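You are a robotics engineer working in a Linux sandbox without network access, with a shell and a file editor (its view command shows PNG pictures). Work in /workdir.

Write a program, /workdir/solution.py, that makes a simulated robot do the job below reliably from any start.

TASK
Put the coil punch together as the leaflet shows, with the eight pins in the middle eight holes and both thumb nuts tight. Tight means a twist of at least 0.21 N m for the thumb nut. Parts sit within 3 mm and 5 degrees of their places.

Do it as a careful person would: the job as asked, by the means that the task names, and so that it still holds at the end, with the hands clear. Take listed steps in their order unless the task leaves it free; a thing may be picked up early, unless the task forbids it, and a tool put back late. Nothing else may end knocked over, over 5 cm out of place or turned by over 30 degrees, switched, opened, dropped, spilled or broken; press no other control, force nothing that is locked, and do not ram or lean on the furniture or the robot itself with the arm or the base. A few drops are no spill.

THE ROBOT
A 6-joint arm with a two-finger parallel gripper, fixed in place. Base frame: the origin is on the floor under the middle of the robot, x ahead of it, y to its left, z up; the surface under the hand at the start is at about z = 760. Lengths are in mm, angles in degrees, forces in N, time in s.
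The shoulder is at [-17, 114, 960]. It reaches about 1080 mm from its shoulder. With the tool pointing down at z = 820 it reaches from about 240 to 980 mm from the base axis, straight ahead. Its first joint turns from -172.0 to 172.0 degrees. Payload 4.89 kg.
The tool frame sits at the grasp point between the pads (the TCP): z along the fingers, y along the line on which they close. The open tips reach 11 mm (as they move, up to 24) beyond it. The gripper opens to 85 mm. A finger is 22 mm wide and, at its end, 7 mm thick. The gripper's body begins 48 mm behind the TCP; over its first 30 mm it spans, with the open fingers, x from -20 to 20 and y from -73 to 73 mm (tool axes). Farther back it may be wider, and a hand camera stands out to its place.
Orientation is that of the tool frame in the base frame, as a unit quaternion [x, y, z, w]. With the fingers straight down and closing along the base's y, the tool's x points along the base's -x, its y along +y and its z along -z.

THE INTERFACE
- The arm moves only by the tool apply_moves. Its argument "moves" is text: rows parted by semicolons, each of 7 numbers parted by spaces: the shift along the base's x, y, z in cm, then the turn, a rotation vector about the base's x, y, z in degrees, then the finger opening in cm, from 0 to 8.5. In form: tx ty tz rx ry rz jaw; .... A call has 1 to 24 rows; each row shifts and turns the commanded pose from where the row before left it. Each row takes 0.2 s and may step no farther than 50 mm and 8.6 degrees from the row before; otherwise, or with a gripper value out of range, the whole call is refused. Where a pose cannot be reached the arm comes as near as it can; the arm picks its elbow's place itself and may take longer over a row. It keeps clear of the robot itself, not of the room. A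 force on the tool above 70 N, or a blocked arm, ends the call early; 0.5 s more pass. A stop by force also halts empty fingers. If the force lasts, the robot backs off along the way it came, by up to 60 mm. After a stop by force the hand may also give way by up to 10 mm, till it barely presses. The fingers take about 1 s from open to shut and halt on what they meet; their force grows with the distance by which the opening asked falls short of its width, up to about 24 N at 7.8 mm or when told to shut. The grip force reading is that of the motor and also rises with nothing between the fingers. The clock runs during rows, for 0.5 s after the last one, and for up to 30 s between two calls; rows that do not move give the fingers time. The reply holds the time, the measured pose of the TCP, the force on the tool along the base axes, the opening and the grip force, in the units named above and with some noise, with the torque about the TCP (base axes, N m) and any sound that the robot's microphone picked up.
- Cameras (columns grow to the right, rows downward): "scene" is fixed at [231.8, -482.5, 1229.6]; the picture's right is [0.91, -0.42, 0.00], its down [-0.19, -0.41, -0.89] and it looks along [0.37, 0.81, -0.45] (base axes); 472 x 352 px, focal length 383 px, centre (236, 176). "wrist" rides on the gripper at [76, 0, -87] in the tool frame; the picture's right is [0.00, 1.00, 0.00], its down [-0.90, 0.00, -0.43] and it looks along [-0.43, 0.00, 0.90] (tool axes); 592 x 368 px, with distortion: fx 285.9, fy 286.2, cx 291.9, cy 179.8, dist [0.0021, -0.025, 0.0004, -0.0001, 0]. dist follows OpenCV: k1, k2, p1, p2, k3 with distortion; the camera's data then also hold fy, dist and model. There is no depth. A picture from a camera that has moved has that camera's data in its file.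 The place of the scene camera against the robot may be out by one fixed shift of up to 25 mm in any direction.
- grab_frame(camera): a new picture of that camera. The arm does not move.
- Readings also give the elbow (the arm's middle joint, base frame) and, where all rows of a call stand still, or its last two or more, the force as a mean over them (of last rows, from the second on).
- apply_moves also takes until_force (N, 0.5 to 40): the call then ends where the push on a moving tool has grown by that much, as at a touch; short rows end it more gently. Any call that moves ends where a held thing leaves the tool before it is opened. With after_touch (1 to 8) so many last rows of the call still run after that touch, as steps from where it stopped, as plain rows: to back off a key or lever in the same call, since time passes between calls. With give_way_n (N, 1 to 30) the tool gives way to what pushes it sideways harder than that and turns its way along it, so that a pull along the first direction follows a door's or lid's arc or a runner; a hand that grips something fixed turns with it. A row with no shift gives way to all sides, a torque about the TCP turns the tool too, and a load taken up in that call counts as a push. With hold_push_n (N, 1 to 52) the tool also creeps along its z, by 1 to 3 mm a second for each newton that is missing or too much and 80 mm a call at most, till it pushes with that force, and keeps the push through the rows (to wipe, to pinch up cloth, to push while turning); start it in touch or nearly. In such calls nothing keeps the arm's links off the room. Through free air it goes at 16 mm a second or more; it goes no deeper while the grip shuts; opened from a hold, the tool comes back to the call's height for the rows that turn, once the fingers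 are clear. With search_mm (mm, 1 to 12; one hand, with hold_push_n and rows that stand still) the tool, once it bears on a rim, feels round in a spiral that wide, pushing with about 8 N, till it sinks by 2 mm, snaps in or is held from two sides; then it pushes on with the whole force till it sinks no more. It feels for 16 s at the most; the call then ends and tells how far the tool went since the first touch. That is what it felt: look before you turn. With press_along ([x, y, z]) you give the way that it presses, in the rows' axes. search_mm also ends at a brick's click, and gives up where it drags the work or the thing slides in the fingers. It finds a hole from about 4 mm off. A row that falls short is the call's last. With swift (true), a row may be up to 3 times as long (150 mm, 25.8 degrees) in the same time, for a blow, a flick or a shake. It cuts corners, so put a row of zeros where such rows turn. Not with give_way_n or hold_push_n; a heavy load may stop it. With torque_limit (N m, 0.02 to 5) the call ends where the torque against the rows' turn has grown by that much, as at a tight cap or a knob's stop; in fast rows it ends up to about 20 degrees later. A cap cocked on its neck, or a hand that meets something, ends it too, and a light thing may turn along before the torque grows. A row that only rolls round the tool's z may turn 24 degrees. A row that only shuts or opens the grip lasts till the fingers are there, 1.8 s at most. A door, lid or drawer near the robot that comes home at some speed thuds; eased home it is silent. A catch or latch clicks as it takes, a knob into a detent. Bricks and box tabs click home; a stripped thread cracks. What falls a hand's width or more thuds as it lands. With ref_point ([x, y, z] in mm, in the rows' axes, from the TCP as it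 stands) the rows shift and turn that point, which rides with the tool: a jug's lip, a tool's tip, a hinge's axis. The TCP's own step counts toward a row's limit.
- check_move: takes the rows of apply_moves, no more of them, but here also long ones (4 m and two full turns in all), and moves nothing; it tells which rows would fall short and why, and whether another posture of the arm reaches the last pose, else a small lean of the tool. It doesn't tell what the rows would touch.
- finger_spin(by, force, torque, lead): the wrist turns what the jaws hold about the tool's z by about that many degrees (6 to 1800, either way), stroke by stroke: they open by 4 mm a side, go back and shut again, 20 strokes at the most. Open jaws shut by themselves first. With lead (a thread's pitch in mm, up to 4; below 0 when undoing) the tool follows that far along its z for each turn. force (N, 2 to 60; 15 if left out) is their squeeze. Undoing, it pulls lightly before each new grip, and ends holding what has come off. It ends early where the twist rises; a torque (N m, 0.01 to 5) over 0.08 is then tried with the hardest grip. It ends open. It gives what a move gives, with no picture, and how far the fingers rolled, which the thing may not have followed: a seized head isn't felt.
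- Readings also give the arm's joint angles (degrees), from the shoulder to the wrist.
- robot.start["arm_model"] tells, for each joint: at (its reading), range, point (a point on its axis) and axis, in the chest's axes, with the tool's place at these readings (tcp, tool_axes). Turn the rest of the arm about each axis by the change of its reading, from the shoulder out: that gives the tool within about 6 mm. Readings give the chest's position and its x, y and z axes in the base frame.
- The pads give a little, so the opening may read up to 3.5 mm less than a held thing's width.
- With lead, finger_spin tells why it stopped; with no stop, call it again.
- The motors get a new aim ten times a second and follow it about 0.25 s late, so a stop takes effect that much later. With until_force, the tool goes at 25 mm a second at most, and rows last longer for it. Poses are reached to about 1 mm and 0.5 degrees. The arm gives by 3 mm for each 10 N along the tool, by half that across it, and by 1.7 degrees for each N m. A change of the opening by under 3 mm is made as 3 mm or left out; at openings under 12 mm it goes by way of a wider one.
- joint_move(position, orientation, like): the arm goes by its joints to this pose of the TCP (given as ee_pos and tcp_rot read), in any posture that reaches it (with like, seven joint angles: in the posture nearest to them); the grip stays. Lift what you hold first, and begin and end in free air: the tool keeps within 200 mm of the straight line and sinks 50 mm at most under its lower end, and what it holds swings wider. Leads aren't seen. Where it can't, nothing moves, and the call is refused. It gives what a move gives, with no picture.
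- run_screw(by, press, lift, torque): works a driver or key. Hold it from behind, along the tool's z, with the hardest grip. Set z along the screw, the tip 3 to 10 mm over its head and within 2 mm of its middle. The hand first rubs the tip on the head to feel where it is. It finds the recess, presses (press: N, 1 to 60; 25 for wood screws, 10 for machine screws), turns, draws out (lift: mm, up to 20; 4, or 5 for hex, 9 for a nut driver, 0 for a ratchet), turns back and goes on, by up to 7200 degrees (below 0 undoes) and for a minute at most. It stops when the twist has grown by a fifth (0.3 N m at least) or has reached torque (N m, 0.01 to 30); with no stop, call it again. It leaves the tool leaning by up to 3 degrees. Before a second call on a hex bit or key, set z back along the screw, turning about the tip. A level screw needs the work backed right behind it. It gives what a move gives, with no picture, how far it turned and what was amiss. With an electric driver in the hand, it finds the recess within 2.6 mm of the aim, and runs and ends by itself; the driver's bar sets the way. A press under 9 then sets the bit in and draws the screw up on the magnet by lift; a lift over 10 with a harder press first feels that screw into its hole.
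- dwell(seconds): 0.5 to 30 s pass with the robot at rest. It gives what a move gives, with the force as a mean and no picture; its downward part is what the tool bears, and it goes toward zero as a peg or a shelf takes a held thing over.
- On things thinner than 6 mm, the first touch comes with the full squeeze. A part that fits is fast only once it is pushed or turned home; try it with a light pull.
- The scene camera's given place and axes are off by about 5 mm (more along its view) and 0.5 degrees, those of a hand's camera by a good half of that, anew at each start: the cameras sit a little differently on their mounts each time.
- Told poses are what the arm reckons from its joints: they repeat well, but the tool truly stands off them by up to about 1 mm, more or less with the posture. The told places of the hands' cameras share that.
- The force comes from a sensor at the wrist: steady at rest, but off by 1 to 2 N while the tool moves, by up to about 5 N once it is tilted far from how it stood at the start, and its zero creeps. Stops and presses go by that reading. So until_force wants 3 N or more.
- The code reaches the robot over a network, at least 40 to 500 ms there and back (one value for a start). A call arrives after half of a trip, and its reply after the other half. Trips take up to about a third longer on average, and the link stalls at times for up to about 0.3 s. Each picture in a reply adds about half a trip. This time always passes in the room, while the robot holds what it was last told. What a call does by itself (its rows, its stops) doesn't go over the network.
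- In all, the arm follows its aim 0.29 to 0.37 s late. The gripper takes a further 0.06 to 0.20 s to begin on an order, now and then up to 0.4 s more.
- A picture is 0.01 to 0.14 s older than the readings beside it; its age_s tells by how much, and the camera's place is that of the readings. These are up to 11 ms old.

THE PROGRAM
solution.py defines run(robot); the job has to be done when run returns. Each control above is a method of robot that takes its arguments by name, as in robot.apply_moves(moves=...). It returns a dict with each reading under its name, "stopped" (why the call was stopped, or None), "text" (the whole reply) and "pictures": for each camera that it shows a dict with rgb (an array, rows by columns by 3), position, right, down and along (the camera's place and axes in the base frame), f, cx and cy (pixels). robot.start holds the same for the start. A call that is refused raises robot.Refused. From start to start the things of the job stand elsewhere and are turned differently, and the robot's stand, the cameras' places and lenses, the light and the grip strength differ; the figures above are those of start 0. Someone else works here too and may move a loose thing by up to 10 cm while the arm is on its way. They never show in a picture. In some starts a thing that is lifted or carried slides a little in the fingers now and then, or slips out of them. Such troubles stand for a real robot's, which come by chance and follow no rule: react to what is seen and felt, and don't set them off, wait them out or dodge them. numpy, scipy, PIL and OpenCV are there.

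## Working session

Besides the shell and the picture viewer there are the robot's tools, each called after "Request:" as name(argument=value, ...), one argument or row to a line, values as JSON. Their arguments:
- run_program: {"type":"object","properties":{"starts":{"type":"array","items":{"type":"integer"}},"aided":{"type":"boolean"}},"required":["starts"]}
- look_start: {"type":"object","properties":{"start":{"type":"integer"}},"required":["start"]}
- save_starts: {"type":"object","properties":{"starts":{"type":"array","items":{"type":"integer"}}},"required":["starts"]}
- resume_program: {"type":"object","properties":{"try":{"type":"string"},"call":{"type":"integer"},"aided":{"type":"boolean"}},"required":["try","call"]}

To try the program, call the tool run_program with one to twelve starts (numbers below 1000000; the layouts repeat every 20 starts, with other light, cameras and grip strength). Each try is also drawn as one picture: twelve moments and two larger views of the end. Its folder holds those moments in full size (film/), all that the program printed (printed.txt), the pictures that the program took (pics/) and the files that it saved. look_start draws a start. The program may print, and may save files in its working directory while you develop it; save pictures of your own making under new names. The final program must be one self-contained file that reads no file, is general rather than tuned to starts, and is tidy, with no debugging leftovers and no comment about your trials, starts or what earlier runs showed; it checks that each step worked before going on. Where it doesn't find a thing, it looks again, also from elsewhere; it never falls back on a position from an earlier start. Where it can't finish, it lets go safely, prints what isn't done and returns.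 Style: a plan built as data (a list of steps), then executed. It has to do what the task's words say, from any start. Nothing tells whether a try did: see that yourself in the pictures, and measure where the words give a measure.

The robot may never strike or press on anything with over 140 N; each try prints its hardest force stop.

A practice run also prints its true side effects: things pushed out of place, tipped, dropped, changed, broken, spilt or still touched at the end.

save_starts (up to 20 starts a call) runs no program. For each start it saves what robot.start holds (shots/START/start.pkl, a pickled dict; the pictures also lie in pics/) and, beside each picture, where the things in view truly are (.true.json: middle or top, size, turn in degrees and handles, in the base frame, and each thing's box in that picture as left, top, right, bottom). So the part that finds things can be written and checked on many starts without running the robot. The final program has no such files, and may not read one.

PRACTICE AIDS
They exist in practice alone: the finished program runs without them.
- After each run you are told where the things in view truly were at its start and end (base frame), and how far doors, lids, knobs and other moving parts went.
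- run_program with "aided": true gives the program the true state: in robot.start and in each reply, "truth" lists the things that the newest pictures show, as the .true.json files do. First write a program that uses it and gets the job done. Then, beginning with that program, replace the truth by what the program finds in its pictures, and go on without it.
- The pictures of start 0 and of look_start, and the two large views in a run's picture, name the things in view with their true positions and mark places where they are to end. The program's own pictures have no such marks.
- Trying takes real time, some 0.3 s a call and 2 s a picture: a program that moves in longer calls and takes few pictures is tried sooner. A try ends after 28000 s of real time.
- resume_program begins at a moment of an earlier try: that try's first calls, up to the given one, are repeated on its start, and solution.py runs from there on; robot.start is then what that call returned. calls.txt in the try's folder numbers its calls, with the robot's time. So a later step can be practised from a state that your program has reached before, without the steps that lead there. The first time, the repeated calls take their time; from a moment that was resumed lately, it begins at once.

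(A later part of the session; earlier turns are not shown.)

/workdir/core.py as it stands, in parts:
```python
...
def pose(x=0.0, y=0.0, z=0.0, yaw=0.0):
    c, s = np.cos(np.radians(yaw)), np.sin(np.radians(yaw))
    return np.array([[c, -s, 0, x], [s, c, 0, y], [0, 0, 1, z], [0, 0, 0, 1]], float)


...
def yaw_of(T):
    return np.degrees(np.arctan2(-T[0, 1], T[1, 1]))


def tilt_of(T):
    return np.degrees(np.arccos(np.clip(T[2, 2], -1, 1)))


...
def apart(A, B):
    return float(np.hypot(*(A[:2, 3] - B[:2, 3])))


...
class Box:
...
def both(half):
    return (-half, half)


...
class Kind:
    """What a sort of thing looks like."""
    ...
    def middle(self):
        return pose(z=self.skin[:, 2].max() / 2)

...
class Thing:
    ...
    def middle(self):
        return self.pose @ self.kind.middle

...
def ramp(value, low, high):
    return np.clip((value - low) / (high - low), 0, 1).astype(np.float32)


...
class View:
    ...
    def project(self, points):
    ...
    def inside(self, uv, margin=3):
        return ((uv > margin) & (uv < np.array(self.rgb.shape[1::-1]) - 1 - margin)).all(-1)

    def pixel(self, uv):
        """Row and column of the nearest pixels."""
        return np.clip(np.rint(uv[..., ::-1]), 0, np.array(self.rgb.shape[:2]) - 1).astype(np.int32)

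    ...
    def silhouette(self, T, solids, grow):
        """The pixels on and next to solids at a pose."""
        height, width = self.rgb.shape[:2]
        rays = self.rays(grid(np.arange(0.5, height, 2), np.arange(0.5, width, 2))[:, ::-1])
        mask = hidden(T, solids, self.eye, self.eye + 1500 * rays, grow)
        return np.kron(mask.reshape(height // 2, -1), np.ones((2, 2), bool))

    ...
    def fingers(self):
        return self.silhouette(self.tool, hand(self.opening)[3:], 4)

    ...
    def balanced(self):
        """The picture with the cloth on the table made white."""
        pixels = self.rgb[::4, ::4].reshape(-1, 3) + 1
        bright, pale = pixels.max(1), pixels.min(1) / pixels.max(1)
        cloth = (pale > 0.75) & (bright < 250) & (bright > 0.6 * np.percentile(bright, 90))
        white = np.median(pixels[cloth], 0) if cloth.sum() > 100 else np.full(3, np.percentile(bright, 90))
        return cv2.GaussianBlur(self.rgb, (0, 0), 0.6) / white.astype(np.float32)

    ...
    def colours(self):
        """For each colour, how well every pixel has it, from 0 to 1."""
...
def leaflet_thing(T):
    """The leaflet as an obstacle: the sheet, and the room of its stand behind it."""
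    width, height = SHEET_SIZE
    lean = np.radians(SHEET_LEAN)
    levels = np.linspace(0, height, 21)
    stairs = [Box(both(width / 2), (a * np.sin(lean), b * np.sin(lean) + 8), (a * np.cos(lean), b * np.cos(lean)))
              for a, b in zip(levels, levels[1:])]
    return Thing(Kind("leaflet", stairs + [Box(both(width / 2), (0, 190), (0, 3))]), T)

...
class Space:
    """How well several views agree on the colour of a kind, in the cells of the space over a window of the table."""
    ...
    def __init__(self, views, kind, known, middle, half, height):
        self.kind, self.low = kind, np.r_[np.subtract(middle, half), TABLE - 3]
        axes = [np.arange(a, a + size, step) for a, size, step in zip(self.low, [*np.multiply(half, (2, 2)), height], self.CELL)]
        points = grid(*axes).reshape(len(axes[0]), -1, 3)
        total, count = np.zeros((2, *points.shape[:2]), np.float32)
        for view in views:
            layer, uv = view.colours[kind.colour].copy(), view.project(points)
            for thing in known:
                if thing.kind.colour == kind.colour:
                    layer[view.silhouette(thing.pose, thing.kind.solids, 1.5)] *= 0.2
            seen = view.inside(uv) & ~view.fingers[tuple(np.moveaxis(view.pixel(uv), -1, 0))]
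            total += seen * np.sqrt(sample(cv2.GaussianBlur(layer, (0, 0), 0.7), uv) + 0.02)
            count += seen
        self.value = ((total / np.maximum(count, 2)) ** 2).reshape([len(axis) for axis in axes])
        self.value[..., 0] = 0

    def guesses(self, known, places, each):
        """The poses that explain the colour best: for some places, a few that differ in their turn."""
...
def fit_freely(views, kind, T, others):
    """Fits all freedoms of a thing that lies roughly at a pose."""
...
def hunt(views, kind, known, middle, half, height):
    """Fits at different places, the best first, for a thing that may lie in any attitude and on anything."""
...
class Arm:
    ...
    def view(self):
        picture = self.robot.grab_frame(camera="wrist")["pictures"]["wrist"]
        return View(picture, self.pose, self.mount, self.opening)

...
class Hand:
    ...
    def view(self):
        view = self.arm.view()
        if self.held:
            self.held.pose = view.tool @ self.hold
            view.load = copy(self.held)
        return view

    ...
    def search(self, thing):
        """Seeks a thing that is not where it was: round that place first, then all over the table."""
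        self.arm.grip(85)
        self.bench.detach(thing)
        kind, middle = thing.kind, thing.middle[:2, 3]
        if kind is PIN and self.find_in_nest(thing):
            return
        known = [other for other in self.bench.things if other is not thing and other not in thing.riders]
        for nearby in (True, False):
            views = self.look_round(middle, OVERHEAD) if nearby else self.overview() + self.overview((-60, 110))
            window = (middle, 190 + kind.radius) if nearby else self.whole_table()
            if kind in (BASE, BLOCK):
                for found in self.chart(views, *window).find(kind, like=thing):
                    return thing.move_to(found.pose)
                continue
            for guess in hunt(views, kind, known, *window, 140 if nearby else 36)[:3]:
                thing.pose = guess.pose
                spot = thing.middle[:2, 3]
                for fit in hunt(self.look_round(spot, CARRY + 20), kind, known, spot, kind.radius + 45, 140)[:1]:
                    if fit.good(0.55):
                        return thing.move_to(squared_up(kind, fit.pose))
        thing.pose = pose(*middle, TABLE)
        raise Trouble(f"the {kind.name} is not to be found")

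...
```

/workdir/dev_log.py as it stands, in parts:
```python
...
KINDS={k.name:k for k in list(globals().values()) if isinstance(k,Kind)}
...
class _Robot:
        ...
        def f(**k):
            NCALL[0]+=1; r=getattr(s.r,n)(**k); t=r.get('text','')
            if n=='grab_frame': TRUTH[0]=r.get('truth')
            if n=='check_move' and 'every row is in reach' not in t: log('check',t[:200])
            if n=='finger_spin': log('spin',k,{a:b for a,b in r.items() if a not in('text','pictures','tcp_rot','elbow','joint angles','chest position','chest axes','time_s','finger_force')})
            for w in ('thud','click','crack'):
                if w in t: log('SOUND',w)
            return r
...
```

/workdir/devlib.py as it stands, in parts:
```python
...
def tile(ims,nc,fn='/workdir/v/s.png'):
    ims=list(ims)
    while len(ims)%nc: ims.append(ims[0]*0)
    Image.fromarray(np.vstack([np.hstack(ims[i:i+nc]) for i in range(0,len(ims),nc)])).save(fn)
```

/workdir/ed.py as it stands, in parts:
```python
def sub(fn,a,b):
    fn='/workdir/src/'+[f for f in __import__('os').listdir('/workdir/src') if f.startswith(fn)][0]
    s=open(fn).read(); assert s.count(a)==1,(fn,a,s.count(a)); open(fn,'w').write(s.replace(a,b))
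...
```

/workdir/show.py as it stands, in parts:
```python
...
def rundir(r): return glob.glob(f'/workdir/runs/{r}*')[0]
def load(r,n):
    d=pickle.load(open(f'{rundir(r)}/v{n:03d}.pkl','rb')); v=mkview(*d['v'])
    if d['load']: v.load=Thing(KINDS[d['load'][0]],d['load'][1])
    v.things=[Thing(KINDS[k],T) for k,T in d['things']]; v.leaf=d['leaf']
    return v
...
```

```bash
cd /workdir && cat src/h_work.py; cat dev_log.py dev_chaos.py build.sh res.sh lg ev ed.py show.py
```

```text
# ---------------------------------------------------------------- the work

@dataclass
class Step:
    name: str
    action: object
    kind: Kind = None
    seat: np.ndarray = None     # the part's place in the base's frame
    mouth: float = POST_TOP     # height of its underside where it meets post, dowel or hole

    @property
    def drop(self):
        return self.mouth - self.seat[2, 3]


PITCH, THREAD_START, TIGHT = 1.25, 7.6, 0.32


class Fitter(Hand):
    """Carries out the steps."""

    def attempt(self, step):
        for self.tries in range(6):
            try:
                if self.tries:
                    self.recover(step)
                step.action(self, step)
                return True
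            except (Trouble, self.arm.robot.Refused) as trouble:
                print(f"{step.name}: {trouble}")
        return False

    def recover(self, step):
        self.withdraw()
        if self.held and (self.grip not in GRIPS.get(step.kind, ()) or step.kind is TRAY):
            self.put_away()
        if self.lost:
            self.arm.grip(85)
            near_seat = self.lost.kind is step.kind and apart(self.lost.pose, self.bench.base.pose @ step.seat) < 15
            if not (near_seat and self.seek_on_guide(self.lost, step)):
                self.search(self.lost)
            self.lost = None

    def survey(self, step):
        """Finds the base, calibrates the camera on it, and then finds all other parts."""
        if not self.bench:
            self.find_leaflet()
        bench, views = self.bench, self.overview(np.random.uniform(-1, 1, 2) * 40 * bool(self.tries))
        bench.things = self.chart(views, *self.whole_table()).find(BASE)
        if not bench.things:
            raise Trouble("the base is not to be seen")
        self.calibrate()
        for view in views:
            view.pose = view.tool @ self.arm.mount
        chart = self.chart(views, *self.whole_table())
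        if not bench.take_stock(chart):
            chart = self.chart(views + self.overview((-60, 110)), *self.whole_table())
            if not bench.take_stock(chart):
                raise Trouble("not all the parts are to be seen")
        bench.note_floor(chart)

    def seating(self, step, T, obstacles):
        """The grips with which the hand can bring a part to its seat on a base at this pose, with their costs."""
        for grip in GRIPS[step.kind]:
            cost = self.strain(T @ step.seat @ grip.tool, step.drop + 25, grip, obstacles)
            if step.kind is TRAY and self.strain(T @ FRONT @ grip.tool, LOOK, grip, obstacles) is None:
                continue
            if cost is not None:
                yield cost + grip.cost, grip

    def grip_for(self, thing, step):
        """The best grip that serves both where the thing lies and at its seat, or None."""
        base = self.bench.base
        apart_from_punch = self.bench.obstacles(without=[base, *base.riders, thing])
        around = apart_from_punch if self.on_guide(thing, step) else self.bench.obstacles(without=[thing])
        return self.choose(thing, self.seating(step, base.pose, apart_from_punch), around)

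    def on_guide(self, thing, step):
        seat = self.bench.base.pose @ step.seat
        return apart(thing.pose, seat) < 4 and -3 < (thing.pose - seat)[2, 3] < step.drop

    def fetch(self, step):
        """Takes a part for the step. One that lies awkwardly is moved to a better place first."""
        for _ in range(8):
            thing = min(self.bench.loose(step.kind), key=lambda part: apart(part.pose, self.bench.base.pose @ step.seat))
            grip = self.grip_for(thing, step)
            if not grip:
                self.carry(thing, self.havens(thing))
            elif self.approach(thing, grip):
                return self.take(thing, grip)
        raise Trouble(f"the {step.kind.name} cannot be taken")

    # -- the tray

    def plan_room(self):
        """The pulls on the base after which the tray can go in and all seats are in reach, and the ground needed."""
        base, light = self.bench.base, self.bench.loose(TRAY, STOP, SPRING, NUT)
        room = self.bench.room([thing for thing in self.bench.things if thing not in (base, *light)])
        obstacles = self.bench.obstacles(without=[base, *light])

        def can_pull(pulls):
            T = base.pose
            for post, shift in pulls:
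                if self.post_grip(T, post, shift, obstacles) is None:
                    return False
                T = dragged(T, post, shift)[-1]
            return all(any(self.seating(step, T, obstacles)) for step in PLAN if step.kind)

        for plans in drag_plans(base.pose, room):
            for _, pulls, passed in plans[:60]:
                if can_pull(pulls):
                    return pulls, [Thing(CORRIDOR, passed[-1])] + [Thing(SLEDGE, T) for T in passed[1:]]
        raise Trouble("there is no room to slide the tray in")

    def make_room(self):
        """Takes one step toward a clear way into the slot. Tells whether it was clear already."""
        pulls, ground = self.plan_room()
        for thing in self.bench.loose(STOP, SPRING, NUT, TRAY):
            needed = ground[1:] if thing.kind is TRAY else ground
            if any(area.covers(thing.skin[:, :2], 15).any() for area in needed):
                self.carry(thing, self.free_places(thing, ground))
                return False
        if pulls:
            self.drag(*pulls[0])
        return not pulls

    def slide_in(self, step):
        base, tray = self.bench.base, self.bench.all_of(TRAY)[0]
        for _ in range(16):
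            if not self.make_room():
                continue
            if tray.is_at(base.pose @ FRONT, 7, 4):
                grip = self.grip_for(tray, step)
                self.travel(raised(base.pose @ pose(y=50) @ grip.tool, 160))
                if self.sight(base, [self.view()]) and tray.is_at(base.pose @ FRONT, 7, 4):
                    break
                self.search(base)
            else:
                self.carry(tray, [base.pose @ FRONT] + self.free_places(tray, [Thing(CORRIDOR, base.pose)]))
        else:
            raise Trouble("the tray cannot be brought before the slot")
        self.fetch(step)
        self.lift(10)
        for side, height in ((0, 2), (0, 3.5), (0.8, 2), (-0.8, 2), (0, 0.7)):
            track = base.pose @ pose(side, 0, step.seat[2, 3] + height)
            self.arm.settle(track @ pose(y=-126) @ inv(self.hold), apply(self.hold, (0, 56, 0)), 0.25, 0.4, 0.15)
            if self.push(track, 20, 1.5, 5):
                break
            self.push(track, -133 - (inv(track) @ self.arm.aim @ self.hold)[1, 3], 4)
        else:
            self.arm.rise(-14, step=1, until_force=3)
            self.let_go()
            raise Trouble("the tray does not enter the slot")
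        self.push(track, 90, 4, 10)
        self.push(track, 8, 1, 4)
        self.arm.rise(-4, step=1, until_force=3)
        self.leave(step)

    def push(self, frame, length, step, force=None):
        """Moves the hand along the y of a frame. Tells whether it got that far without meeting the force."""
        options = {"until_force": force} if force else {}
        return self.arm.move(shifted(self.arm.aim, length * frame[:3, 1]), step=step, **options)

    # -- parts that go on from above

    def look_at_seat(self, step, stand, target, reach):
        self.travel(stand)
        view = self.view()
        if not self.weigh_up(view):
            raise Trouble(f"the {step.kind.name} cannot be made out in the fingers")
        if not self.sight(target, [view], reach):
            self.search(self.bench.base)
            raise Trouble("the base is not where it was")

    def aim_at(self, step):
        """Looks at the base and at the held part from beside the seat. Gives the seat's pose."""
        base = self.bench.base
        if step.kind is PIN:
            carrier = self.bench.all_of(CARRIER)[0]
            self.look_at_seat(step, base.pose @ step.seat @ pose(0, 31, step.drop + 12) @ inv(self.hold), carrier, 6)
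            return carrier.pose @ pose(step.seat[0, 3], 0, -29)
        above = raised(base.pose @ step.seat, CARRY - TABLE - step.seat[2, 3]) @ inv(self.hold)
        obstacles = self.bench.obstacles(without=[self.held])
        middle = (inv(above) @ base.pose)[:2, 3]
        sides = [above @ pose(np.clip(middle[0] + 25, -60, 60), y) for y in both(55)]
        stand = max(sides, key=lambda T: self.chain.reaches(T) * gap(obstacles, self.body(), [T])
                    - 0.05 * apart(T, base.pose))
        self.look_at_seat(step, stand, base, 12)
        if step.kind is NUT:
            stud = Thing(STUD, base.pose @ step.seat)
            self.look_at_seat(step, raised(stud.pose, step.drop + 9) @ inv(self.hold) @ pose(x=-26), stud, 3)
            return stud.pose
        return base.pose @ step.seat

    def bring_over(self, step, seat):
        """Holds the part right above its mouth."""
        mouth = raised(seat, step.drop) @ inv(self.hold)
        self.arm.move(raised(mouth, min(25.0, self.arm.aim[2, 3] - mouth[2, 3]) if step.kind is not STOP else 100))
        self.arm.settle(raised(mouth, 3), self.hold[:3, 3], 0.2, heading=0.08 if step.kind.is_long else 0.3)

    def thread_on(self, step):
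        """Lowers the held part past its mouth. Gives its seat."""
        for offset in FEELERS:
            seat = self.aim_at(step) @ pose(*offset)
            self.bring_over(step, seat)
            if self.arm.rise(-9, step=1, until_force=4 if step.kind in (PIN, NUT) else 5):
                return seat
            self.lift(28)
        raise Trouble(f"the {step.kind.name} does not go on")

    def lower_to(self, seat, height):
        """Lowers the held part to that height over its seat. Tells whether it went freely, and stayed level."""
        torque, way = self.arm.torque, height - self.height_over(seat)
        if way > -1:
            return True
        return self.arm.rise(way, step=3, until_force=5, rest=2) and np.linalg.norm(self.arm.torque - torque) < 0.17

    def slide_down(self, seat):
        """Lowers the held part to its seat. Where it catches, as on the posts' shoulders, it feels its way on."""
        for catches in range(5):
            if catches:
                self.arm.follow([], rest=3, hold_push_n=8, search_mm=2)
                self.arm.aim = self.arm.pose
                self.check_hold()
            if self.lower_to(seat, max(3, TABLE + SHOULDER - 3 - seat[2, 3])) and self.lower_to(seat, 3):
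                self.arm.rise(-5, step=1, until_force=3)
            if self.height_over(seat) < (5 if self.held.kind.is_long else 2.5):
                return
        raise Trouble(f"the {self.held.kind.name} sticks on its way down")

    def hold_on_guide(self, step):
        """Gets a part into the fingers and past its mouth. Gives its seat."""
        if not self.held:
            self.fetch(step)
            if self.on_guide(self.held, step):
                return self.bench.base.pose @ step.seat
            self.lift()
        return self.thread_on(step)

    def put_on(self, step):
        self.slide_down(self.hold_on_guide(step))
        self.leave(step)

    def leave(self, step):
        """Lets go of the part, and checks by eye that it sits in its place."""
        thing, base = self.held, self.bench.base
        self.let_go()
        seat = thing.pose = base.pose @ step.seat
        fit = refine([self.view()], thing.kind, seat, (0.7, 0.7, 0.5, 0.3, 0.3, 0.3), self.bench.others(thing))
        if not (fit.good(0.5, 15) and thing.is_at(fit.pose, 3, 3)):
            self.lost = thing
            raise Trouble(f"the {thing.kind.name} is not seen in its place")
        base.riders.append(thing)

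    def seek_on_guide(self, thing, step):
        """Looks for a part in its seat or stuck above it. Tells whether it is there."""
        base = self.bench.base
        above = pose(*(base.pose @ step.seat)[:2, 3], TABLE + 200, self.chain.azimuth(base.pose)) @ DOWN
        views = []
        for aside in (pose(-20, 45), pose(-20, -45)):
            self.travel(self.chain.within_reach(above @ aside))
            views.append(self.view())
        others = [other for other in self.bench.things if other is not thing]
        if not self.sight(base, views):
            self.search(base)
            return False
        fits = []
        for height in np.arange(0, step.drop - 2, 8):
            T = raised(base.pose @ step.seat, height)
            T = sweep(views, thing.kind, T, (0, 0, 4, 0, 5 * (thing.kind.is_long), 0), others)
            fits.append(refine(views, thing.kind, T, (0.7, 0.7, 1, 0.5, 0.5, 0.3), others))
        fit = max(fits, key=lambda fit: fit.support)
        if fit.good(0.6, 30):
            thing.pose = fit.pose
        return fit.good(0.6, 30)

    # -- the nuts

    def screw_on(self, step):
        seat = self.hold_on_guide(step)
        if self.height_over(seat) > THREAD_START + 1:
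            self.slide_down(raised(seat, THREAD_START))
        for _ in range(4):
            why = self.arm.spin(by=900, force=15, torque=TIGHT, lead=PITCH)
            if why:
                break
        if "torque asked" not in (why or "") or self.height_over(seat) > 4.5:
            self.lost = self.held
            self.let_go()
            raise Trouble(f"the thumb nut did not run down ({why})")
        self.leave(step)


PLAN = [
    Step("find the parts", Fitter.survey),
    Step("chip tray into the slot", Fitter.slide_in, TRAY, pose(0, -12, 8), 50),
    Step("paper stop on the dowels", Fitter.put_on, STOP, pose(DOWEL_X, -32, DECK), DECK + 14),
    Step("stripper plate on the posts", Fitter.put_on, STRIPPER, pose(0, ROW, 43)),
    *[Step(f"spring {n} on its post", Fitter.put_on, SPRING, pose(x, ROW, 49)) for n, x in enumerate(POSTS, 1)],
    Step("pin carrier on the springs", Fitter.put_on, CARRIER, pose(0, ROW, 74)),
    *[Step(f"pin {n} in its hole", Fitter.put_on, PIN, pose(x, ROW, 45), 86) for n, x in enumerate(HOLES[2:10], 1)],
    Step("pressure bar on the posts", Fitter.put_on, BAR, pose(0, ROW, 86)),
    *[Step(f"thumb nut {n} tight", Fitter.screw_on, NUT, pose(x, ROW, 107)) for n, x in enumerate(POSTS, 1)],
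]


def run(robot):
    fitter = Fitter(robot)
    for number, step in enumerate(PLAN):
        if not fitter.attempt(step):
            print("Not done:", "; ".join(rest.name for rest in PLAN[number:]))
            return
    print("The coil punch is put together.")

import pickle,time,traceback,sys,base64
np.set_printoptions(precision=2,suppress=True,linewidth=200)
LOG=open('log.txt','w'); VIEWS=[]; NCALL=[0]; FITTER=[None]; TRUTH=[None]
KINDS={k.name:k for k in list(globals().values()) if isinstance(k,Kind)}
def log(*a): print(f'[{NCALL[0]}]',*a,file=LOG,flush=True)
def _wrap(owner,name,after=None,before=None):
    g=globals(); f=getattr(owner,name) if owner else g[name]
    def w(*a,**k):
        if before: before(*a,**k)
        r=f(*a,**k)
        if after: after(r,*a,**k)
        return r
    if owner: setattr(owner,name,w)
    else: g[name]=w
def _state(h):
    b=h.bench
    if not b: return None
    ix=lambda t:[i for i,o in enumerate(b.things) if o is t][0]
    return dict(things=[(t.kind.name,t.pose,[ix(r) for r in t.riders]) for t in b.things],leaf=b.leaflet.pose,bare=b.bare.astype(np.int16),foreign=b.foreign.astype(np.int16),
        mount=h.arm.mount,aim=h.arm.aim,jaw=h.arm.jaw,held=h.held and (ix(h.held),h.hold,(h.grip.tool,h.grip.width,h.grip.opening,h.grip.cost)),call=NCALL[0])
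def _restore(h,d):
    h.bench=b=Bench(leaflet_thing(d['leaf'])); b.things=[Thing(KINDS[k],T) for k,T,_ in d['things']]
    for t,(_,_,r) in zip(b.things,d['things']): t.riders=[b.things[i] for i in r]
    b.bare,b.foreign=d['bare'].astype(float),d['foreign'].astype(float); h.arm.mount,h.arm.aim,h.arm.jaw=d['mount'],d['aim'],d['jaw']; NCALL[0]=d['call']
    if d['held']: h.held,h.hold,h.grip=b.things[d['held'][0]],d['held'][1],Grip(*d['held'][2])
def _v(v,*a):
    v.n=len(VIEWS); VIEWS.append(0); log('view',v.n)
    h=FITTER[0]
    pickle.dump(dict(v=(v.rgb.astype(np.uint8),v.pose,v.tool,v.opening),load=v.load and (v.load.kind.name,v.load.pose),things=[(t.kind.name,t.pose) for t in h.bench.things] if h.bench else [],leaf=h.bench and h.bench.leaflet.pose,truth=TRUTH[0]),open(f'v{v.n:03d}.pkl','wb'))
_wrap(Hand,'view',_v)
def _init(r,s,*a):
    FITTER[0]=s
    if STATE: _restore(s,STATE)
_wrap(Hand,'__init__',_init)
def _f(r,s,poses,jaw=None,rest=0,**o):
    if o or not r or not poses: log('  move',len(poses),o,'OK' if r else 'STOP '+str(s.reply['stopped']).replace('the force on the tool changed by as much as was asked','F').replace('stopped in ','').split(';')[0][:70],'z %.1f'%(s.pose[2,3]-TABLE),'F',s.force.round(1),'M',s.torque,'w',s.opening)
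_wrap(Arm,'follow',_f)
_wrap(Arm,'settle',lambda r,s,goal,point=(0,0,0),*a,**k:log('  settle',(apply(goal,point)-apply(s.pose,point)).ravel(),rotvec(goal@inv(s.pose))))
def _r(r,views,kind,T,spread,others=(),pivot=SAME,prior=None):
    if sys._getframe(3).f_code.co_name not in('find','<listcomp>','calibrate','hunt'):
        log('  fit',sys._getframe(2).f_code.co_name,kind.name,[getattr(v,'n',0) for v in views],'d',six_of(inv(T@pivot)@r.pose@pivot),'at',r.pose[:3,3].round(1),round(yaw_of(r.pose),2),'sup %.2f/%d'%(r.support,r.count))
_wrap(None,'refine',_r)
_wrap(None,'calibrate',lambda r,*a:log('calib',r[0][:3,3],six_of(inv(a[2])@r[0]),r[1][:3,3],round(yaw_of(r[1]),2)))
_wrap(None,'find_leaflet',lambda r,*a:log('leaflet',r[0][:2,3],round(yaw_of(r[0])),round(r[1],2)))
def _h(r,views,kind,known,middle,half,height):
    log('HUNT',kind.name,[v.n for v in views],'|'.join('%s t%.0f y%.0f %.2f/%d'%(((f.pose@kind.middle)[:3,3]).round(),tilt_of(f.pose),yaw_of(f.pose),f.support,f.count) for f in r[:3]))
    pickle.dump(([v.n for v in views],kind.name,[(t.kind.name,t.pose) for t in known],middle,half,height),open(f'h{views[0].n:03d}.pkl','wb'))
_wrap(None,'hunt',_h)
_wrap(Hand,'take',before=lambda s,t,g:log('take',t.kind.name,'w',g.width,'tilt %.0f tool tilt %.0f'%(tilt_of(t.pose),180-tilt_of(t.pose@g.tool))))
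_wrap(Hand,'set_down',before=lambda s,p:log('set_down',p[:3,3].round(),'tilt %.0f tool tilt %.0f'%(tilt_of(p),180-tilt_of(p@inv(s.hold)))))
_wrap(Trouble,'__init__',before=lambda s,m,*a:log('TROUBLE',m))
class _Robot:
    def __init__(s,r): 
        s.r=r; s.start=dict(r.start); s.Refused=r.Refused
        if STATE: s.start['pictures']={'wrist':dict(right=[1,0,0],down=[0,1,0],along=[0,0,1],position=[0,0,0])}
    def __getattr__(s,n):
        def f(**k):
            NCALL[0]+=1; r=getattr(s.r,n)(**k); t=r.get('text','')
            if n=='grab_frame': TRUTH[0]=r.get('truth')
            if n=='check_move' and 'every row is in reach' not in t: log('check',t[:200])
            if n=='finger_spin': log('spin',k,{a:b for a,b in r.items() if a not in('text','pictures','tcp_rot','elbow','joint angles','chest position','chest axes','time_s','finger_force')})
            for w in ('thud','click','crack'):
                if w in t: log('SOUND',w)
            return r
        return f
for _i,_s in enumerate(PLAN):
    def _mk(a,i):
        def w(f,s):
            log('== ',i,s.name,'t=%.0f cpu=%.0f'%(f.arm.reply['time_s'],time.process_time()))
            pickle.dump((i,_state(f)),open(f's{NCALL[0]:04d}.pkl','wb')); return a(f,s)
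        return w
    _s.action=_mk(_s.action,_i)
_run=run; STATE=None
def resume(blob,last=None):
    global STATE
    i,STATE=pickle.loads(base64.b64decode(blob)); PLAN[:]=PLAN[i:last]
def run(robot):
    try: _run(_Robot(robot))
    except Exception: log(traceback.format_exc()); print('CRASH',traceback.format_exc()[-300:])
    if FITTER[0]: pickle.dump((len(PLAN),_state(FITTER[0])),open(f's{NCALL[0]:04d}.pkl','wb'))
    log('END')

# forced slips: CHAOS maps kind name -> how many times
_rng=np.random.default_rng(); _left={}
def _chaos_follow(arm,poses,jaw=None,rest=0,**o):
    h=FITTER[0]; who=sys._getframe(1).f_code.co_name
    if h.held and not o and who=='travel' and len(poses)>4 and _left.get(h.held.kind.name,0)>0 and h.grip in GRIPS.get(h.held.kind,[])+MOVING_GRIPS[TRAY]:
        _left[h.held.kind.name]-=1
        n=int(_rng.integers(0,min(len(poses),20)+1)); some=(poses+[poses[-1]]*4)[:n+3]
        rows=arm.rows(some).split('; '); w=arm.opening
        rows=[r if i<n else ' '.join(r.split()[:6]+['%.2f'%(min(85,w+10)/10)]) for i,r in enumerate(rows)]
        arm.read(arm.robot.apply_moves(moves='; '.join(rows))); arm.aim=arm.pose
        _follow0(arm,[],jaw=0,rest=3); log('DROP',h.held.kind.name,n,len(poses),arm.pose[:3,3]); return False
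    return _follow0(arm,poses,jaw,rest,**o)
_follow0=Arm.follow; Arm.follow=_chaos_follow
#!/bin/sh
cd /workdir; cat src/*.py > core.py; cat core.py $@ > solution.py
#!/bin/sh
# res.sh RUN CALL [last step] [extra tail]
set -e; cd /workdir; echo "raise SystemExit" > solution.py; python - "$@" <<'PY'
import sys,glob,base64
f=glob.glob(f'/workdir/runs/{sys.argv[1]}*/s{int(sys.argv[2]):04d}.pkl')[0]
open('/tmp/res_tail.py','w').write(f"\nresume({base64.b64encode(open(f,'rb').read())!r},{sys.argv[3] if len(sys.argv)>3 else None})\n"); print(f.split('/')[3])
PY
./build.sh dev_log.py /tmp/res_tail.py $4
#!/bin/sh
grep -v '\] view\|move 0 {} OK' /workdir/runs/$1*/log.txt | sed 's/^[^[]*\[/[/; s/  */ /g; s/\[ /[/g; s/ \]/]/g; s/.until_force.: //' | cut -c1-200
#!/bin/sh
# events of interest in runs
for d in /workdir/runs/$1*/; do echo "## $(basename $d)"; sed 's/^[^[]*\[/[/; s/  */ /g; s/\[ /[/g; s/ \]/]/g; s/.until_force.: //; s/.hold_push_n.: 8, .search_mm.: 2/SEARCH/' $d/log.txt | awk '/\] ==/{s=$3} /TROUBLE|SEARCH|SOUND|check|Error|move (9|14) \{[45]\} STOP/{print "s" s, $0}' | cut -c1-${2:-150} | uniq -f2 | head -${3:-12}; done
def sub(fn,a,b):
    fn='/workdir/src/'+[f for f in __import__('os').listdir('/workdir/src') if f.startswith(fn)][0]
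    s=open(fn).read(); assert s.count(a)==1,(fn,a,s.count(a)); open(fn,'w').write(s.replace(a,b))
def cut(fn,a,b,new):
    """replace from a up to (not including) b"""
    fn='/workdir/src/'+[f for f in __import__('os').listdir('/workdir/src') if f.startswith(fn)][0]
    s=open(fn).read(); assert s.count(a)==1,(fn,a,s.count(a)); i=s.index(a); j=s.index(b,i) if b else len(s); open(fn,'w').write(s[:i]+new+s[j:])
from devlib import *
KINDS={k.name:k for k in (BASE,TRAY,STOP,STRIPPER,CARRIER,BAR,SPRING,NUT,PIN,BLOCK)}
def rundir(r): return glob.glob(f'/workdir/runs/{r}*')[0]
def load(r,n):
    d=pickle.load(open(f'{rundir(r)}/v{n:03d}.pkl','rb')); v=mkview(*d['v'])
    if d['load']: v.load=Thing(KINDS[d['load'][0]],d['load'][1])
    v.things=[Thing(KINDS[k],T) for k,T in d['things']]; v.leaf=d['leaf']
    return v
if __name__=='__main__':
    r=sys.argv[1]; sc=float(sys.argv[2]); nc=int(sys.argv[3]); crop=eval(sys.argv[4]) or (0,592,0,368); ims=[]
    for a in sys.argv[5:]:
        v=load(r,int(a.rstrip('o')))
        if a.endswith('o'):
            im=overlay(v,[],sc); 
            for t in v.things:
                w=copy(v); own=v.load and np.allclose(t.pose,v.load.pose)
                if own: w.load=None
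                o=Outline(w,t.kind,t.pose,[x for x in v.things if x is not t and not(own)])
                for u in (o.uv+.5)*sc-.5: cv2.circle(im,tuple(np.round(u).astype(int).tolist()),1,(255,0,255),-1)
        else: im=overlay(v,[],sc)
        im=im[int(crop[2]*sc):int(crop[3]*sc),int(crop[0]*sc):int(crop[1]*sc)].copy(); cv2.putText(im,a,(4,16),0,.5,(255,0,0),2); ims.append(im)
    tile(ims,nc)
```

```bash
cd /workdir && ./lg 035 | grep -n "HUNT\|DROP\|TROUBLE\|==" | head -40; cat devlib.py; ls runs/035*/ | head -100 | tr '\n' ' '
```

```text
1:[304] == 7 pin 1 in its hole t=613 cpu=1
8:[319] DROP punch pin 0 34 [798. -67.9 976.7]
9:[319] TROUBLE the punch pin has slipped out of the fingers
12:[342] == 7 pin 1 in its hole t=688 cpu=3
20:[357] DROP punch pin 10 34 [827.1 21.8 977.4]
21:[357] TROUBLE the punch pin has slipped out of the fingers
24:[389] HUNT punch pin [14, 15, 16] [990. 71. 830.] t101 y77 0.61/257
25:[399] HUNT punch pin [17, 18, 19] [959. 80. 788.] t102 y-95 0.49/255|[1019. 61. 886.] t109 y-108 0.50/194
26:[447] HUNT punch pin [20, 21, 22, 23, 24, 25, 26, 27, 28, 29, 30, 31, 32, 33, 34, 35, 36, 37, 38, 39, 40, 41, 42, 43] [989. 245. 785.] t80 y67 0.46/1049|[1009. 375. 778.] t94 y58 0.46/829
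27:[456] HUNT punch pin [44, 45, 46] [985. 250. 792.] t78 y66 0.42/256|[1026. 260. 860.] t120 y-88 0.35/257
28:[466] HUNT punch pin [47, 48, 49] [1000. 381. 765.] t89 y-95 0.41/254|[992. 346. 771.] t96 y73 0.40/263|[1043. 356. 849.] t91 y80 0.38/260
29:[466] TROUBLE the punch pin is not to be found
32:[499] HUNT punch pin [56, 57, 58] [993. 88. 829.] t94 y-98 0.59/254|[961. 74. 784.] t111 y80 0.55/257
33:[509] HUNT punch pin [59, 60, 61] [961. 81. 784.] t91 y-100 0.50/254|[1007. 66. 879.] t103 y67 0.46/196
34:[519] HUNT punch pin [62, 63, 64] [961. 80. 784.] t91 y84 0.58/256|[1003. 110. 833.] t132 y-57 0.41/256
35:[519] == 7 pin 1 in its hole t=1064 cpu=87
36:[519] TROUBLE there is no grip for the punch pin
37:[519] == 7 pin 1 in its hole t=1064 cpu=91
38:[519] TROUBLE there is no grip for the punch pin
39:[519] == 7 pin 1 in its hole t=1064 cpu=95
40:[519] TROUBLE there is no grip for the punch pin
import pickle,json,time,glob,sys
from PIL import Image
from core import *
np.set_printoptions(precision=1,suppress=True,linewidth=200)
PIC0=pickle.load(open('/workdir/shots/0/start.pkl','rb'))['pictures']['wrist']
def mkview(rgb,told,tool,opening,fix=np.eye(4)):
    p=dict(PIC0);p.update(rgb=rgb); return View(p,tool,inv(tool)@told@fix,opening)
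def truth(s):
    T={}
    for c in ['scene','wrist']:
        for t in json.load(open(f'/workdir/shots/{s%20}/pics/000_{c}.true.json'))['things']: T[(t['name'],tuple(t['centre']))]=t
    return list(T.values())
def overlay(view,things,sc=2,others=()):
    im=cv2.resize(view.rgb.astype(np.uint8),None,fx=sc,fy=sc,interpolation=cv2.INTER_CUBIC)
    for t in things:
        o=Outline(view,t.kind,t.pose,others)
        if len(o.uv)<4: continue
        m,f=o.match(1.5)
        for u,ok in zip((o.uv+.5)*sc-.5,f&(abs(m)<.7)): cv2.circle(im,tuple(np.round(u).astype(int).tolist()),1,(0,255,0) if ok else (255,0,255),-1)
    return im
def tile(ims,nc,fn='/workdir/v/s.png'):
    ims=list(ims)
    while len(ims)%nc: ims.append(ims[0]*0)
    Image.fromarray(np.vstack([np.hstack(ims[i:i+nc]) for i in range(0,len(ims),nc)])).save(fn)
calls.txt film film.png h014.pkl h017.pkl h020.pkl h044.pkl h047.pkl h056.pkl h059.pkl h062.pkl log.txt pics printed.txt s0304.pkl s0342.pkl s0519.pkl solution.py v000.pkl v001.pkl v002.pkl v003.pkl v004.pkl v005.pkl v006.pkl v007.pkl v008.pkl v009.pkl v010.pkl v011.pkl v012.pkl v013.pkl v014.pkl v015.pkl v016.pkl v017.pkl v018.pkl v019.pkl v020.pkl v021.pkl v022.pkl v023.pkl v024.pkl v025.pkl v026.pkl v027.pkl v028.pkl v029.pkl v030.pkl v031.pkl v032.pkl v033.pkl v034.pkl v035.pkl v036.pkl v037.pkl v038.pkl v039.pkl v040.pkl v041.pkl v042.pkl v043.pkl v044.pkl v045.pkl v046.pkl v047.pkl v048.pkl v049.pkl v050.pkl v051.pkl v052.pkl v053.pkl v054.pkl v055.pkl v056.pkl v057.pkl v058.pkl v059.pkl v060.pkl v061.pkl v062.pkl v063.pkl v064.pkl 
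```

```bash
cd /workdir && ./build.sh && OMP_NUM_THREADS=1 python show.py 035 1 3 None 14 15 16 && python - <<'E'
import pickle,numpy as np
d=pickle.load(open('/workdir/runs/'+[x for x in __import__('os').listdir('/workdir/runs') if x.startswith('035')][0]+'/v015.pkl','rb'))
for t in d['truth']: print({k:v for k,v in t.items() if k in('name','centre','turn','turn_deg','size','tilt')} if 'pin' in t['name'] or 'leaf' in t['name'] or 'base' in t['name'] else '',end='')
print(d['truth'][0].keys())
E
```

```text
{'name': 'punch base', 'centre': [833.0, 137.0, 823.0], 'size': [250.0, 130.0, 125.0], 'tilt': 0}{'name': 'pin carrier', 'centre': [857.0, 142.0, 840.0], 'size': [230.0, 34.0, 12.0], 'tilt': 0}{'name': 'punch pin', 'centre': [757.0, -78.0, 790.0], 'size': [11.0, 11.0, 51.0], 'tilt': 0}{'name': 'punch pin', 'centre': [756.0, -108.0, 790.0], 'size': [11.0, 11.0, 51.0], 'tilt': 0}{'name': 'punch pin', 'centre': [756.0, -138.0, 790.0], 'size': [11.0, 11.0, 51.0], 'tilt': 0}{'name': 'punch pin', 'centre': [755.0, -168.0, 790.0], 'size': [11.0, 11.0, 51.0], 'tilt': 0}{'name': 'punch pin', 'centre': [858.0, -11.0, 765.0], 'size': [11.0, 11.0, 51.0], 'tilt': 86}{'name': 'punch pin', 'centre': [792.0, -108.0, 790.0], 'size': [11.0, 11.0, 51.0], 'tilt': 0}{'name': 'punch pin', 'centre': [792.0, -138.0, 790.0], 'size': [11.0, 11.0, 51.0], 'tilt': 0}{'name': 'punch pin', 'centre': [791.0, -168.0, 790.0], 'size': [11.0, 11.0, 51.0], 'tilt': 0}dict_keys(['name', 'centre', 'size', 'yaw', 'tilt', 'foot_top_z'])
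```

View /workdir/v/s.png

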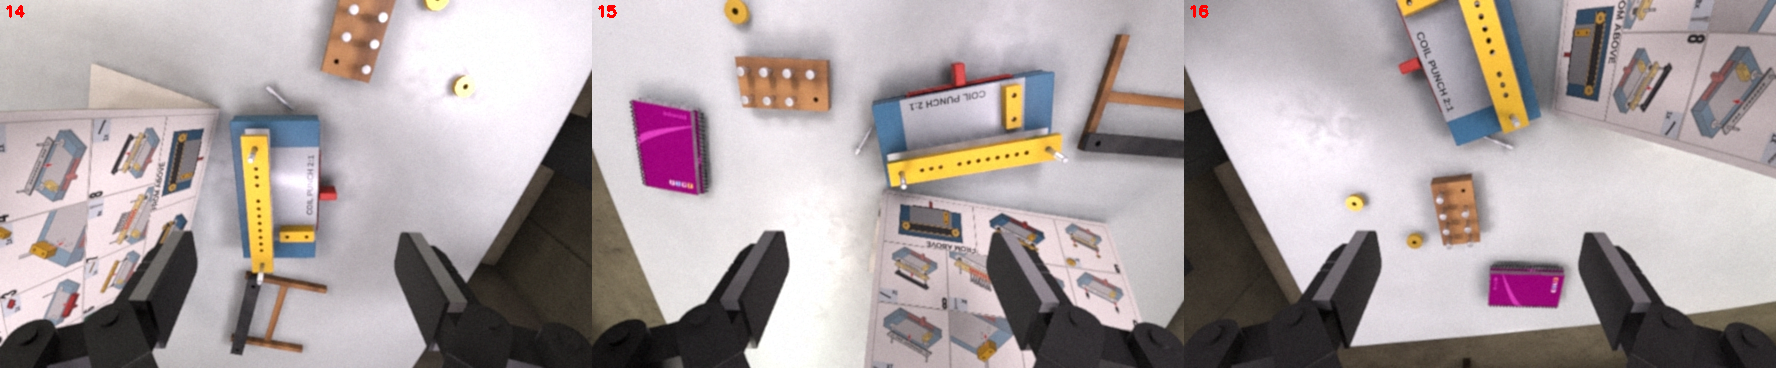

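```bash
cd /workdir && cat > /tmp/t1.py <<'E'
from show import *
ims=[];ims2=[]
for n in (14,15,16,56,57,58):
    v=load('035',n); u=v.project(np.array([858.,-11,765])).round().astype(int)
    def crop(a): 
        a=np.pad(a,((40,40),(40,40),(0,0))); return cv2.resize(a[u[1]:u[1]+80,u[0]:u[0]+80],None,fx=3,fy=3,interpolation=cv2.INTER_NEAREST)
    ims.append(crop(v.rgb.astype(np.uint8))); ims2.append(crop(np.dstack([v.colours['steel']*255]*3).astype(np.uint8)))
tile(ims+ims2,6)
E
OMP_NUM_THREADS=1 PYTHONPATH=. python /tmp/t1.py
```

```text
Traceback (most recent call last):
  File "/tmp/t1.py", line 1, in <module>
    from show import *
  File "/workdir/show.py", line 1, in <module>
    from devlib import *
  File "/workdir/devlib.py", line 3, in <module>
    from core import *
  File "/workdir/core.py", line 12, in <module>
    import cv2
ModuleNotFoundError: No module named 'cv2'
```

View /workdir/v/s.png

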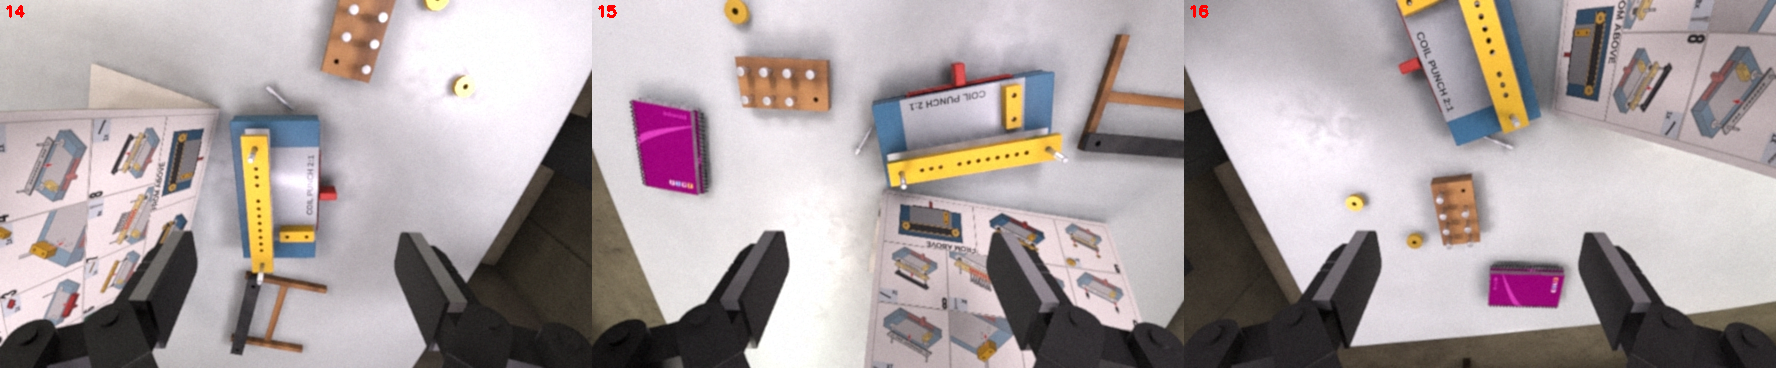

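```bash
cd /workdir && cp /tmp/t1.py t1.py && OMP_NUM_THREADS=1 python t1.py && echo ok
```

```text
ok
```

View /workdir/v/s.png

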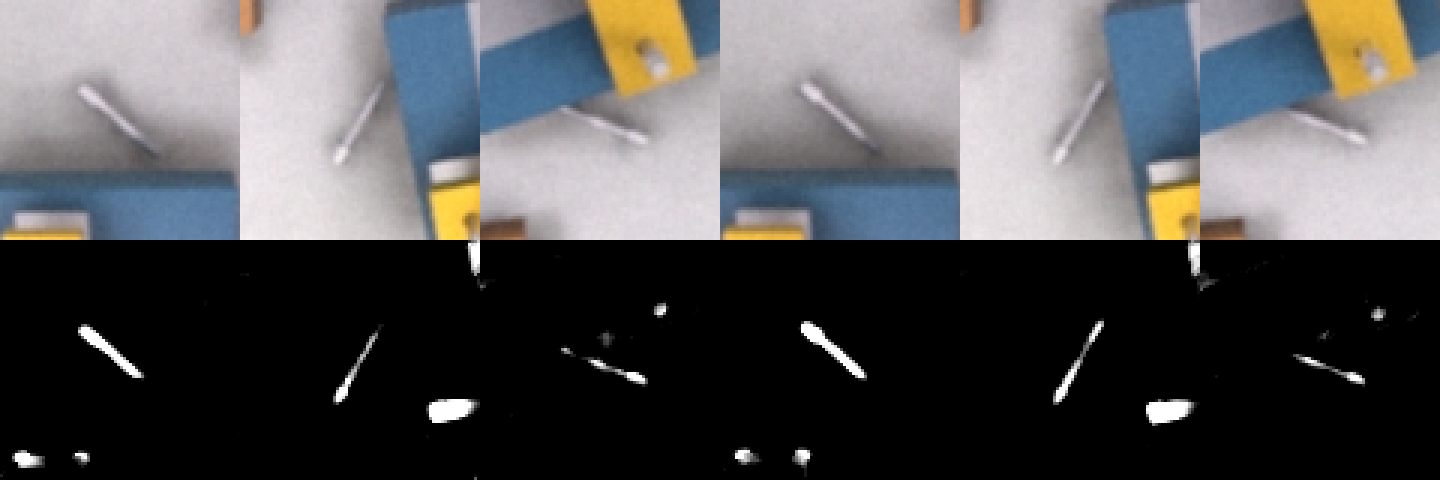

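```bash
cd /workdir && python - <<'E'
from ed import *
sub('d2','''            for thing in known:
                if thing.kind.colour == kind.colour:
                    layer[view.silhouette(thing.pose, thing.kind.solids, 1.5)] *= 0.2
            seen = view.inside(uv) & ~view.fingers[tuple(np.moveaxis(view.pixel(uv), -1, 0))]
''','''            blind = view.fingers
            for thing in known:
                if thing.kind.colour == kind.colour:
                    layer[view.silhouette(thing.pose, thing.kind.solids, 1.5)] *= 0.2
                elif thing.kind.colour == "print":
                    blind = blind | view.silhouette(thing.pose, thing.kind.solids, 8)
            seen = view.inside(uv) & ~blind[tuple(np.moveaxis(view.pixel(uv), -1, 0))]
''')
sub('c','''return Thing(Kind("leaflet", stairs + [Box(both(width / 2), (0, 190), (0, 3))]), T)''','''return Thing(Kind("leaflet", stairs + [Box(both(width / 2), (0, 190), (0, 3))], colour="print"), T)''')
sub('g','''        known = [other for other in self.bench.things if other is not thing and other not in thing.riders]
''','''        known = [other for other in self.bench.things if other is not thing and other not in thing.riders]
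        known.append(self.bench.leaflet)
''')
E
sed -i "s/\[(t.kind.name,t.pose) for t in known\]/[(t.kind.name,t.pose) for t in known if t.kind.name!='leaflet']/" dev_log.py
cat > t_h.py <<'E'
from show import *
import re
def case(r,n):
    ns,k,known,mid,half,h=pickle.load(open(f'{rundir(r)}/h{n:03d}.pkl','rb'))
    views=[load(r,i) for i in ns]; known=[Thing(KINDS[a],T) for a,T in known]+[leaflet_thing(views[0].leaf)]
    tr={}
    for i in ns:
        for t in pickle.load(open(f'{rundir(r)}/v{i:03d}.pkl','rb'))['truth'] or []:
            if t['name']==k and all(np.linalg.norm(o.middle[:3,3]-t['centre'])>8 for o in known if o.kind.name==k): tr[tuple(t['centre'])]=(t['tilt'],t['yaw'])
    return views,KINDS[k],known,mid,half,h,tr
def fmt(f,kind): return '%s t%.0f y%.0f %.2f/%d'%(((f.pose@kind.middle)[:3,3]).round(),tilt_of(f.pose),yaw_of(f.pose),f.support,f.count)
if __name__=='__main__':
  for r in sys.argv[1:]:
    r,_,only=r.partition(':')
    for d in sorted(glob.glob(f'/workdir/runs/{r}*')):
      rr=d.split('/')[-1]
      for fn in sorted(glob.glob(d+'/h*.pkl')):
        n=int(fn[-7:-4])
        if only and n not in eval(only+','): continue
        *a,tr=case(rr,n); t=time.time(); fs=hunt(*a)
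        print(rr[:12],n,a[1].name,len(a[0]),'v %.1fs'%(time.time()-t),'TRUE',tr,'\n    ',' | '.join(fmt(f,a[1]) for f in fs[:3]))
E
./build.sh && OMP_NUM_THREADS=1 python t_h.py 035
```

```text
035_start54 14 punch pin 3 v 4.1s TRUE {(858.0, -11.0, 765.0): (86, 62.0)} 
     [785.  79. 807.] t70 y-70 0.51/200 | [770. 131. 803.] t87 y93 0.41/150
035_start54 17 punch pin 3 v 0.9s TRUE {(858.0, -11.0, 765.0): (86, 62.0)} 
     
035_start54 20 punch pin 24 v 23.4s TRUE {(858.0, -11.0, 765.0): (86, 62.0)} 
     [859. -17. 765.] t81 y152 0.43/1295
035_start54 44 punch pin 3 v 0.9s TRUE {(858.0, -11.0, 765.0): (86, 62.0)} 
     
035_start54 47 punch pin 3 v 0.9s TRUE {(858.0, -11.0, 765.0): (86, 62.0)} 
     
035_start54 56 punch pin 3 v 3.7s TRUE {(858.0, -11.0, 765.0): (86, 62.0)} 
     [788.  65. 807.] t67 y94 0.58/211
035_start54 59 punch pin 3 v 0.9s TRUE {(858.0, -11.0, 765.0): (86, 62.0)} 
     
035_start54 62 punch pin 3 v 1.2s TRUE {(858.0, -11.0, 765.0): (86, 62.0)} 
     [909.  74. 872.] t139 y-97 0.39/266
```

```bash
cd /workdir && cat > t1.py <<'E'
from t_h import *
*a,tr=case(sys.argv[1],int(sys.argv[2])); views,kind,known=a[:3]
S=Space(*a); print(tr)
c=np.array(list(tr)[0]); i=np.rint((c-S.low)/S.CELL).astype(int); print(S.value[i[0]-3:i[0]+4,i[1]-3:i[1]+4,i[2]].round(2))
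for T in S.guesses(known,6,5):
    others=[t for t in known if apart(t.pose,T)<t.kind.radius+kind.radius+80]
    f=fit_freely(views,kind,T,others); print((T@kind.middle)[:3,3].round(),round(tilt_of(T)),round(yaw_of(T)),'->',fmt(f,kind))
E
OMP_NUM_THREADS=1 python t1.py 035 14
```

```text
{(858.0, -11.0, 765.0): (86, 62.0)}
[[0.  0.  0.1 0.4 0.6 0.3 0.1]
 [0.  0.1 0.4 0.7 0.5 0.2 0. ]
 [0.  0.2 0.6 0.7 0.3 0.1 0. ]
 [0.1 0.4 0.6 0.4 0.2 0.  0. ]
 [0.2 0.5 0.5 0.2 0.1 0.  0. ]
 [0.4 0.5 0.3 0.1 0.  0.  0. ]
 [0.6 0.5 0.2 0.  0.  0.  0. ]]
[774. 133. 805.] 74 -72 -> [774. 138. 799.] t82 y-79 0.52/94
[772. 139. 805.] 134 -84 -> [773. 135. 806.] t140 y-88 0.53/124
[776. 128. 811.] 146 114 -> [773. 125. 805.] t152 y115 0.46/140
[774. 132. 805.] 86 102 -> [770. 131. 803.] t87 y93 0.41/150
[774. 131. 805.] 38 -72 -> [773. 123. 811.] t38 y-79 0.49/179
[778. 114. 805.] 134 96 -> [777. 112. 799.] t137 y98 0.43/93
[778. 112. 805.] 26 90 -> [777. 108. 805.] t12 y93 0.35/162
[780. 101. 805.] 123 -84 -> [779.  99. 807.] t121 y-71 0.46/149
[780. 104. 808.] 63 96 -> [781.  96. 805.] t51 y91 0.48/191
[780. 104. 805.] 98 96 -> [780. 102. 802.] t99 y100 0.41/176
[790.  58. 808.] 38 90 -> [788.  60. 804.] t42 y91 0.53/172
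[788.  65. 805.] 86 -72 -> [787.  67. 800.] t100 y-77 0.50/201
[788.  66. 805.] 98 102 -> [789.  66. 799.] t92 y103 0.45/93
[788.  63. 808.] 123 -78 -> [787.  57. 807.] t117 y-70 0.38/152
[788.  70. 814.] 146 114 -> [787.  70. 809.] t142 y113 0.56/142
[786.  80. 805.] 26 -78 -> [781.  78. 806.] t23 y-81 0.42/156
[786.  76. 808.] 134 114 -> [785.  76. 805.] t121 y110 0.50/157
[784.  83. 805.] 110 -72 -> [784.  86. 801.] t122 y-67 0.43/104
[786.  77. 805.] 63 -66 -> [785.  79. 807.] t70 y-70 0.51/200
[782.  93. 808.] 146 -90 -> [779.  91. 803.] t152 y-84 0.42/102
[792.  57. 826.] 146 -78 -> [791.  54. 820.] t155 y-77 0.40/206
[788.  74. 823.] 146 108 -> [788.  75. 817.] t152 y110 0.50/190
[790.  67. 823.] 110 -78 -> [790.  73. 824.] t96 y-78 0.48/258
[788.  71. 823.] 38 -60 -> [781.  74. 821.] t29 y-62 0.41/201
[790.  68. 823.] 110 102 -> [789.  71. 823.] t104 y102 0.43/258
[776. 124. 820.] 146 114 -> [776. 127. 812.] t143 y111 0.53/152
[778. 125. 823.] 146 -78 -> [776. 127. 814.] t141 y-79 0.50/183
[776. 133. 823.] 110 -78 -> [777. 133. 821.] t106 y-79 0.47/259
[778. 124. 823.] 86 102 -> [779. 123. 825.] t87 y101 0.46/263
[776. 124. 820.] 26 -60 -> [773. 122. 814.] t29 y-53 0.45/196
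```

```bash
cd /workdir && cat > t1.py <<'E'
from t_h import *
ims=[]
for n in (15,17,18):
    v=load('035',n); val=v.balanced.max(2)
    size = int(17 * v.focal[0] / (v.eye[2] - TABLE - 20)) | 1
    el=cv2.getStructuringElement(cv2.MORPH_ELLIPSE, (size, size))
    g=v.balanced.mean(2)
    beside = cv2.morphologyEx(val, cv2.MORPH_OPEN, el)
    dark=cv2.erode(val,el)
    st=v.colours['steel']
    new=st*ramp(dark,0.3,0.5)
    ims+= [v.rgb.astype(np.uint8), np.dstack([st*255,new*255,new*255]).astype(np.uint8)]
    print(size)
tile(ims,2)
E
OMP_NUM_THREADS=1 python t1.py 035 14
```

```text
11
21
21
```

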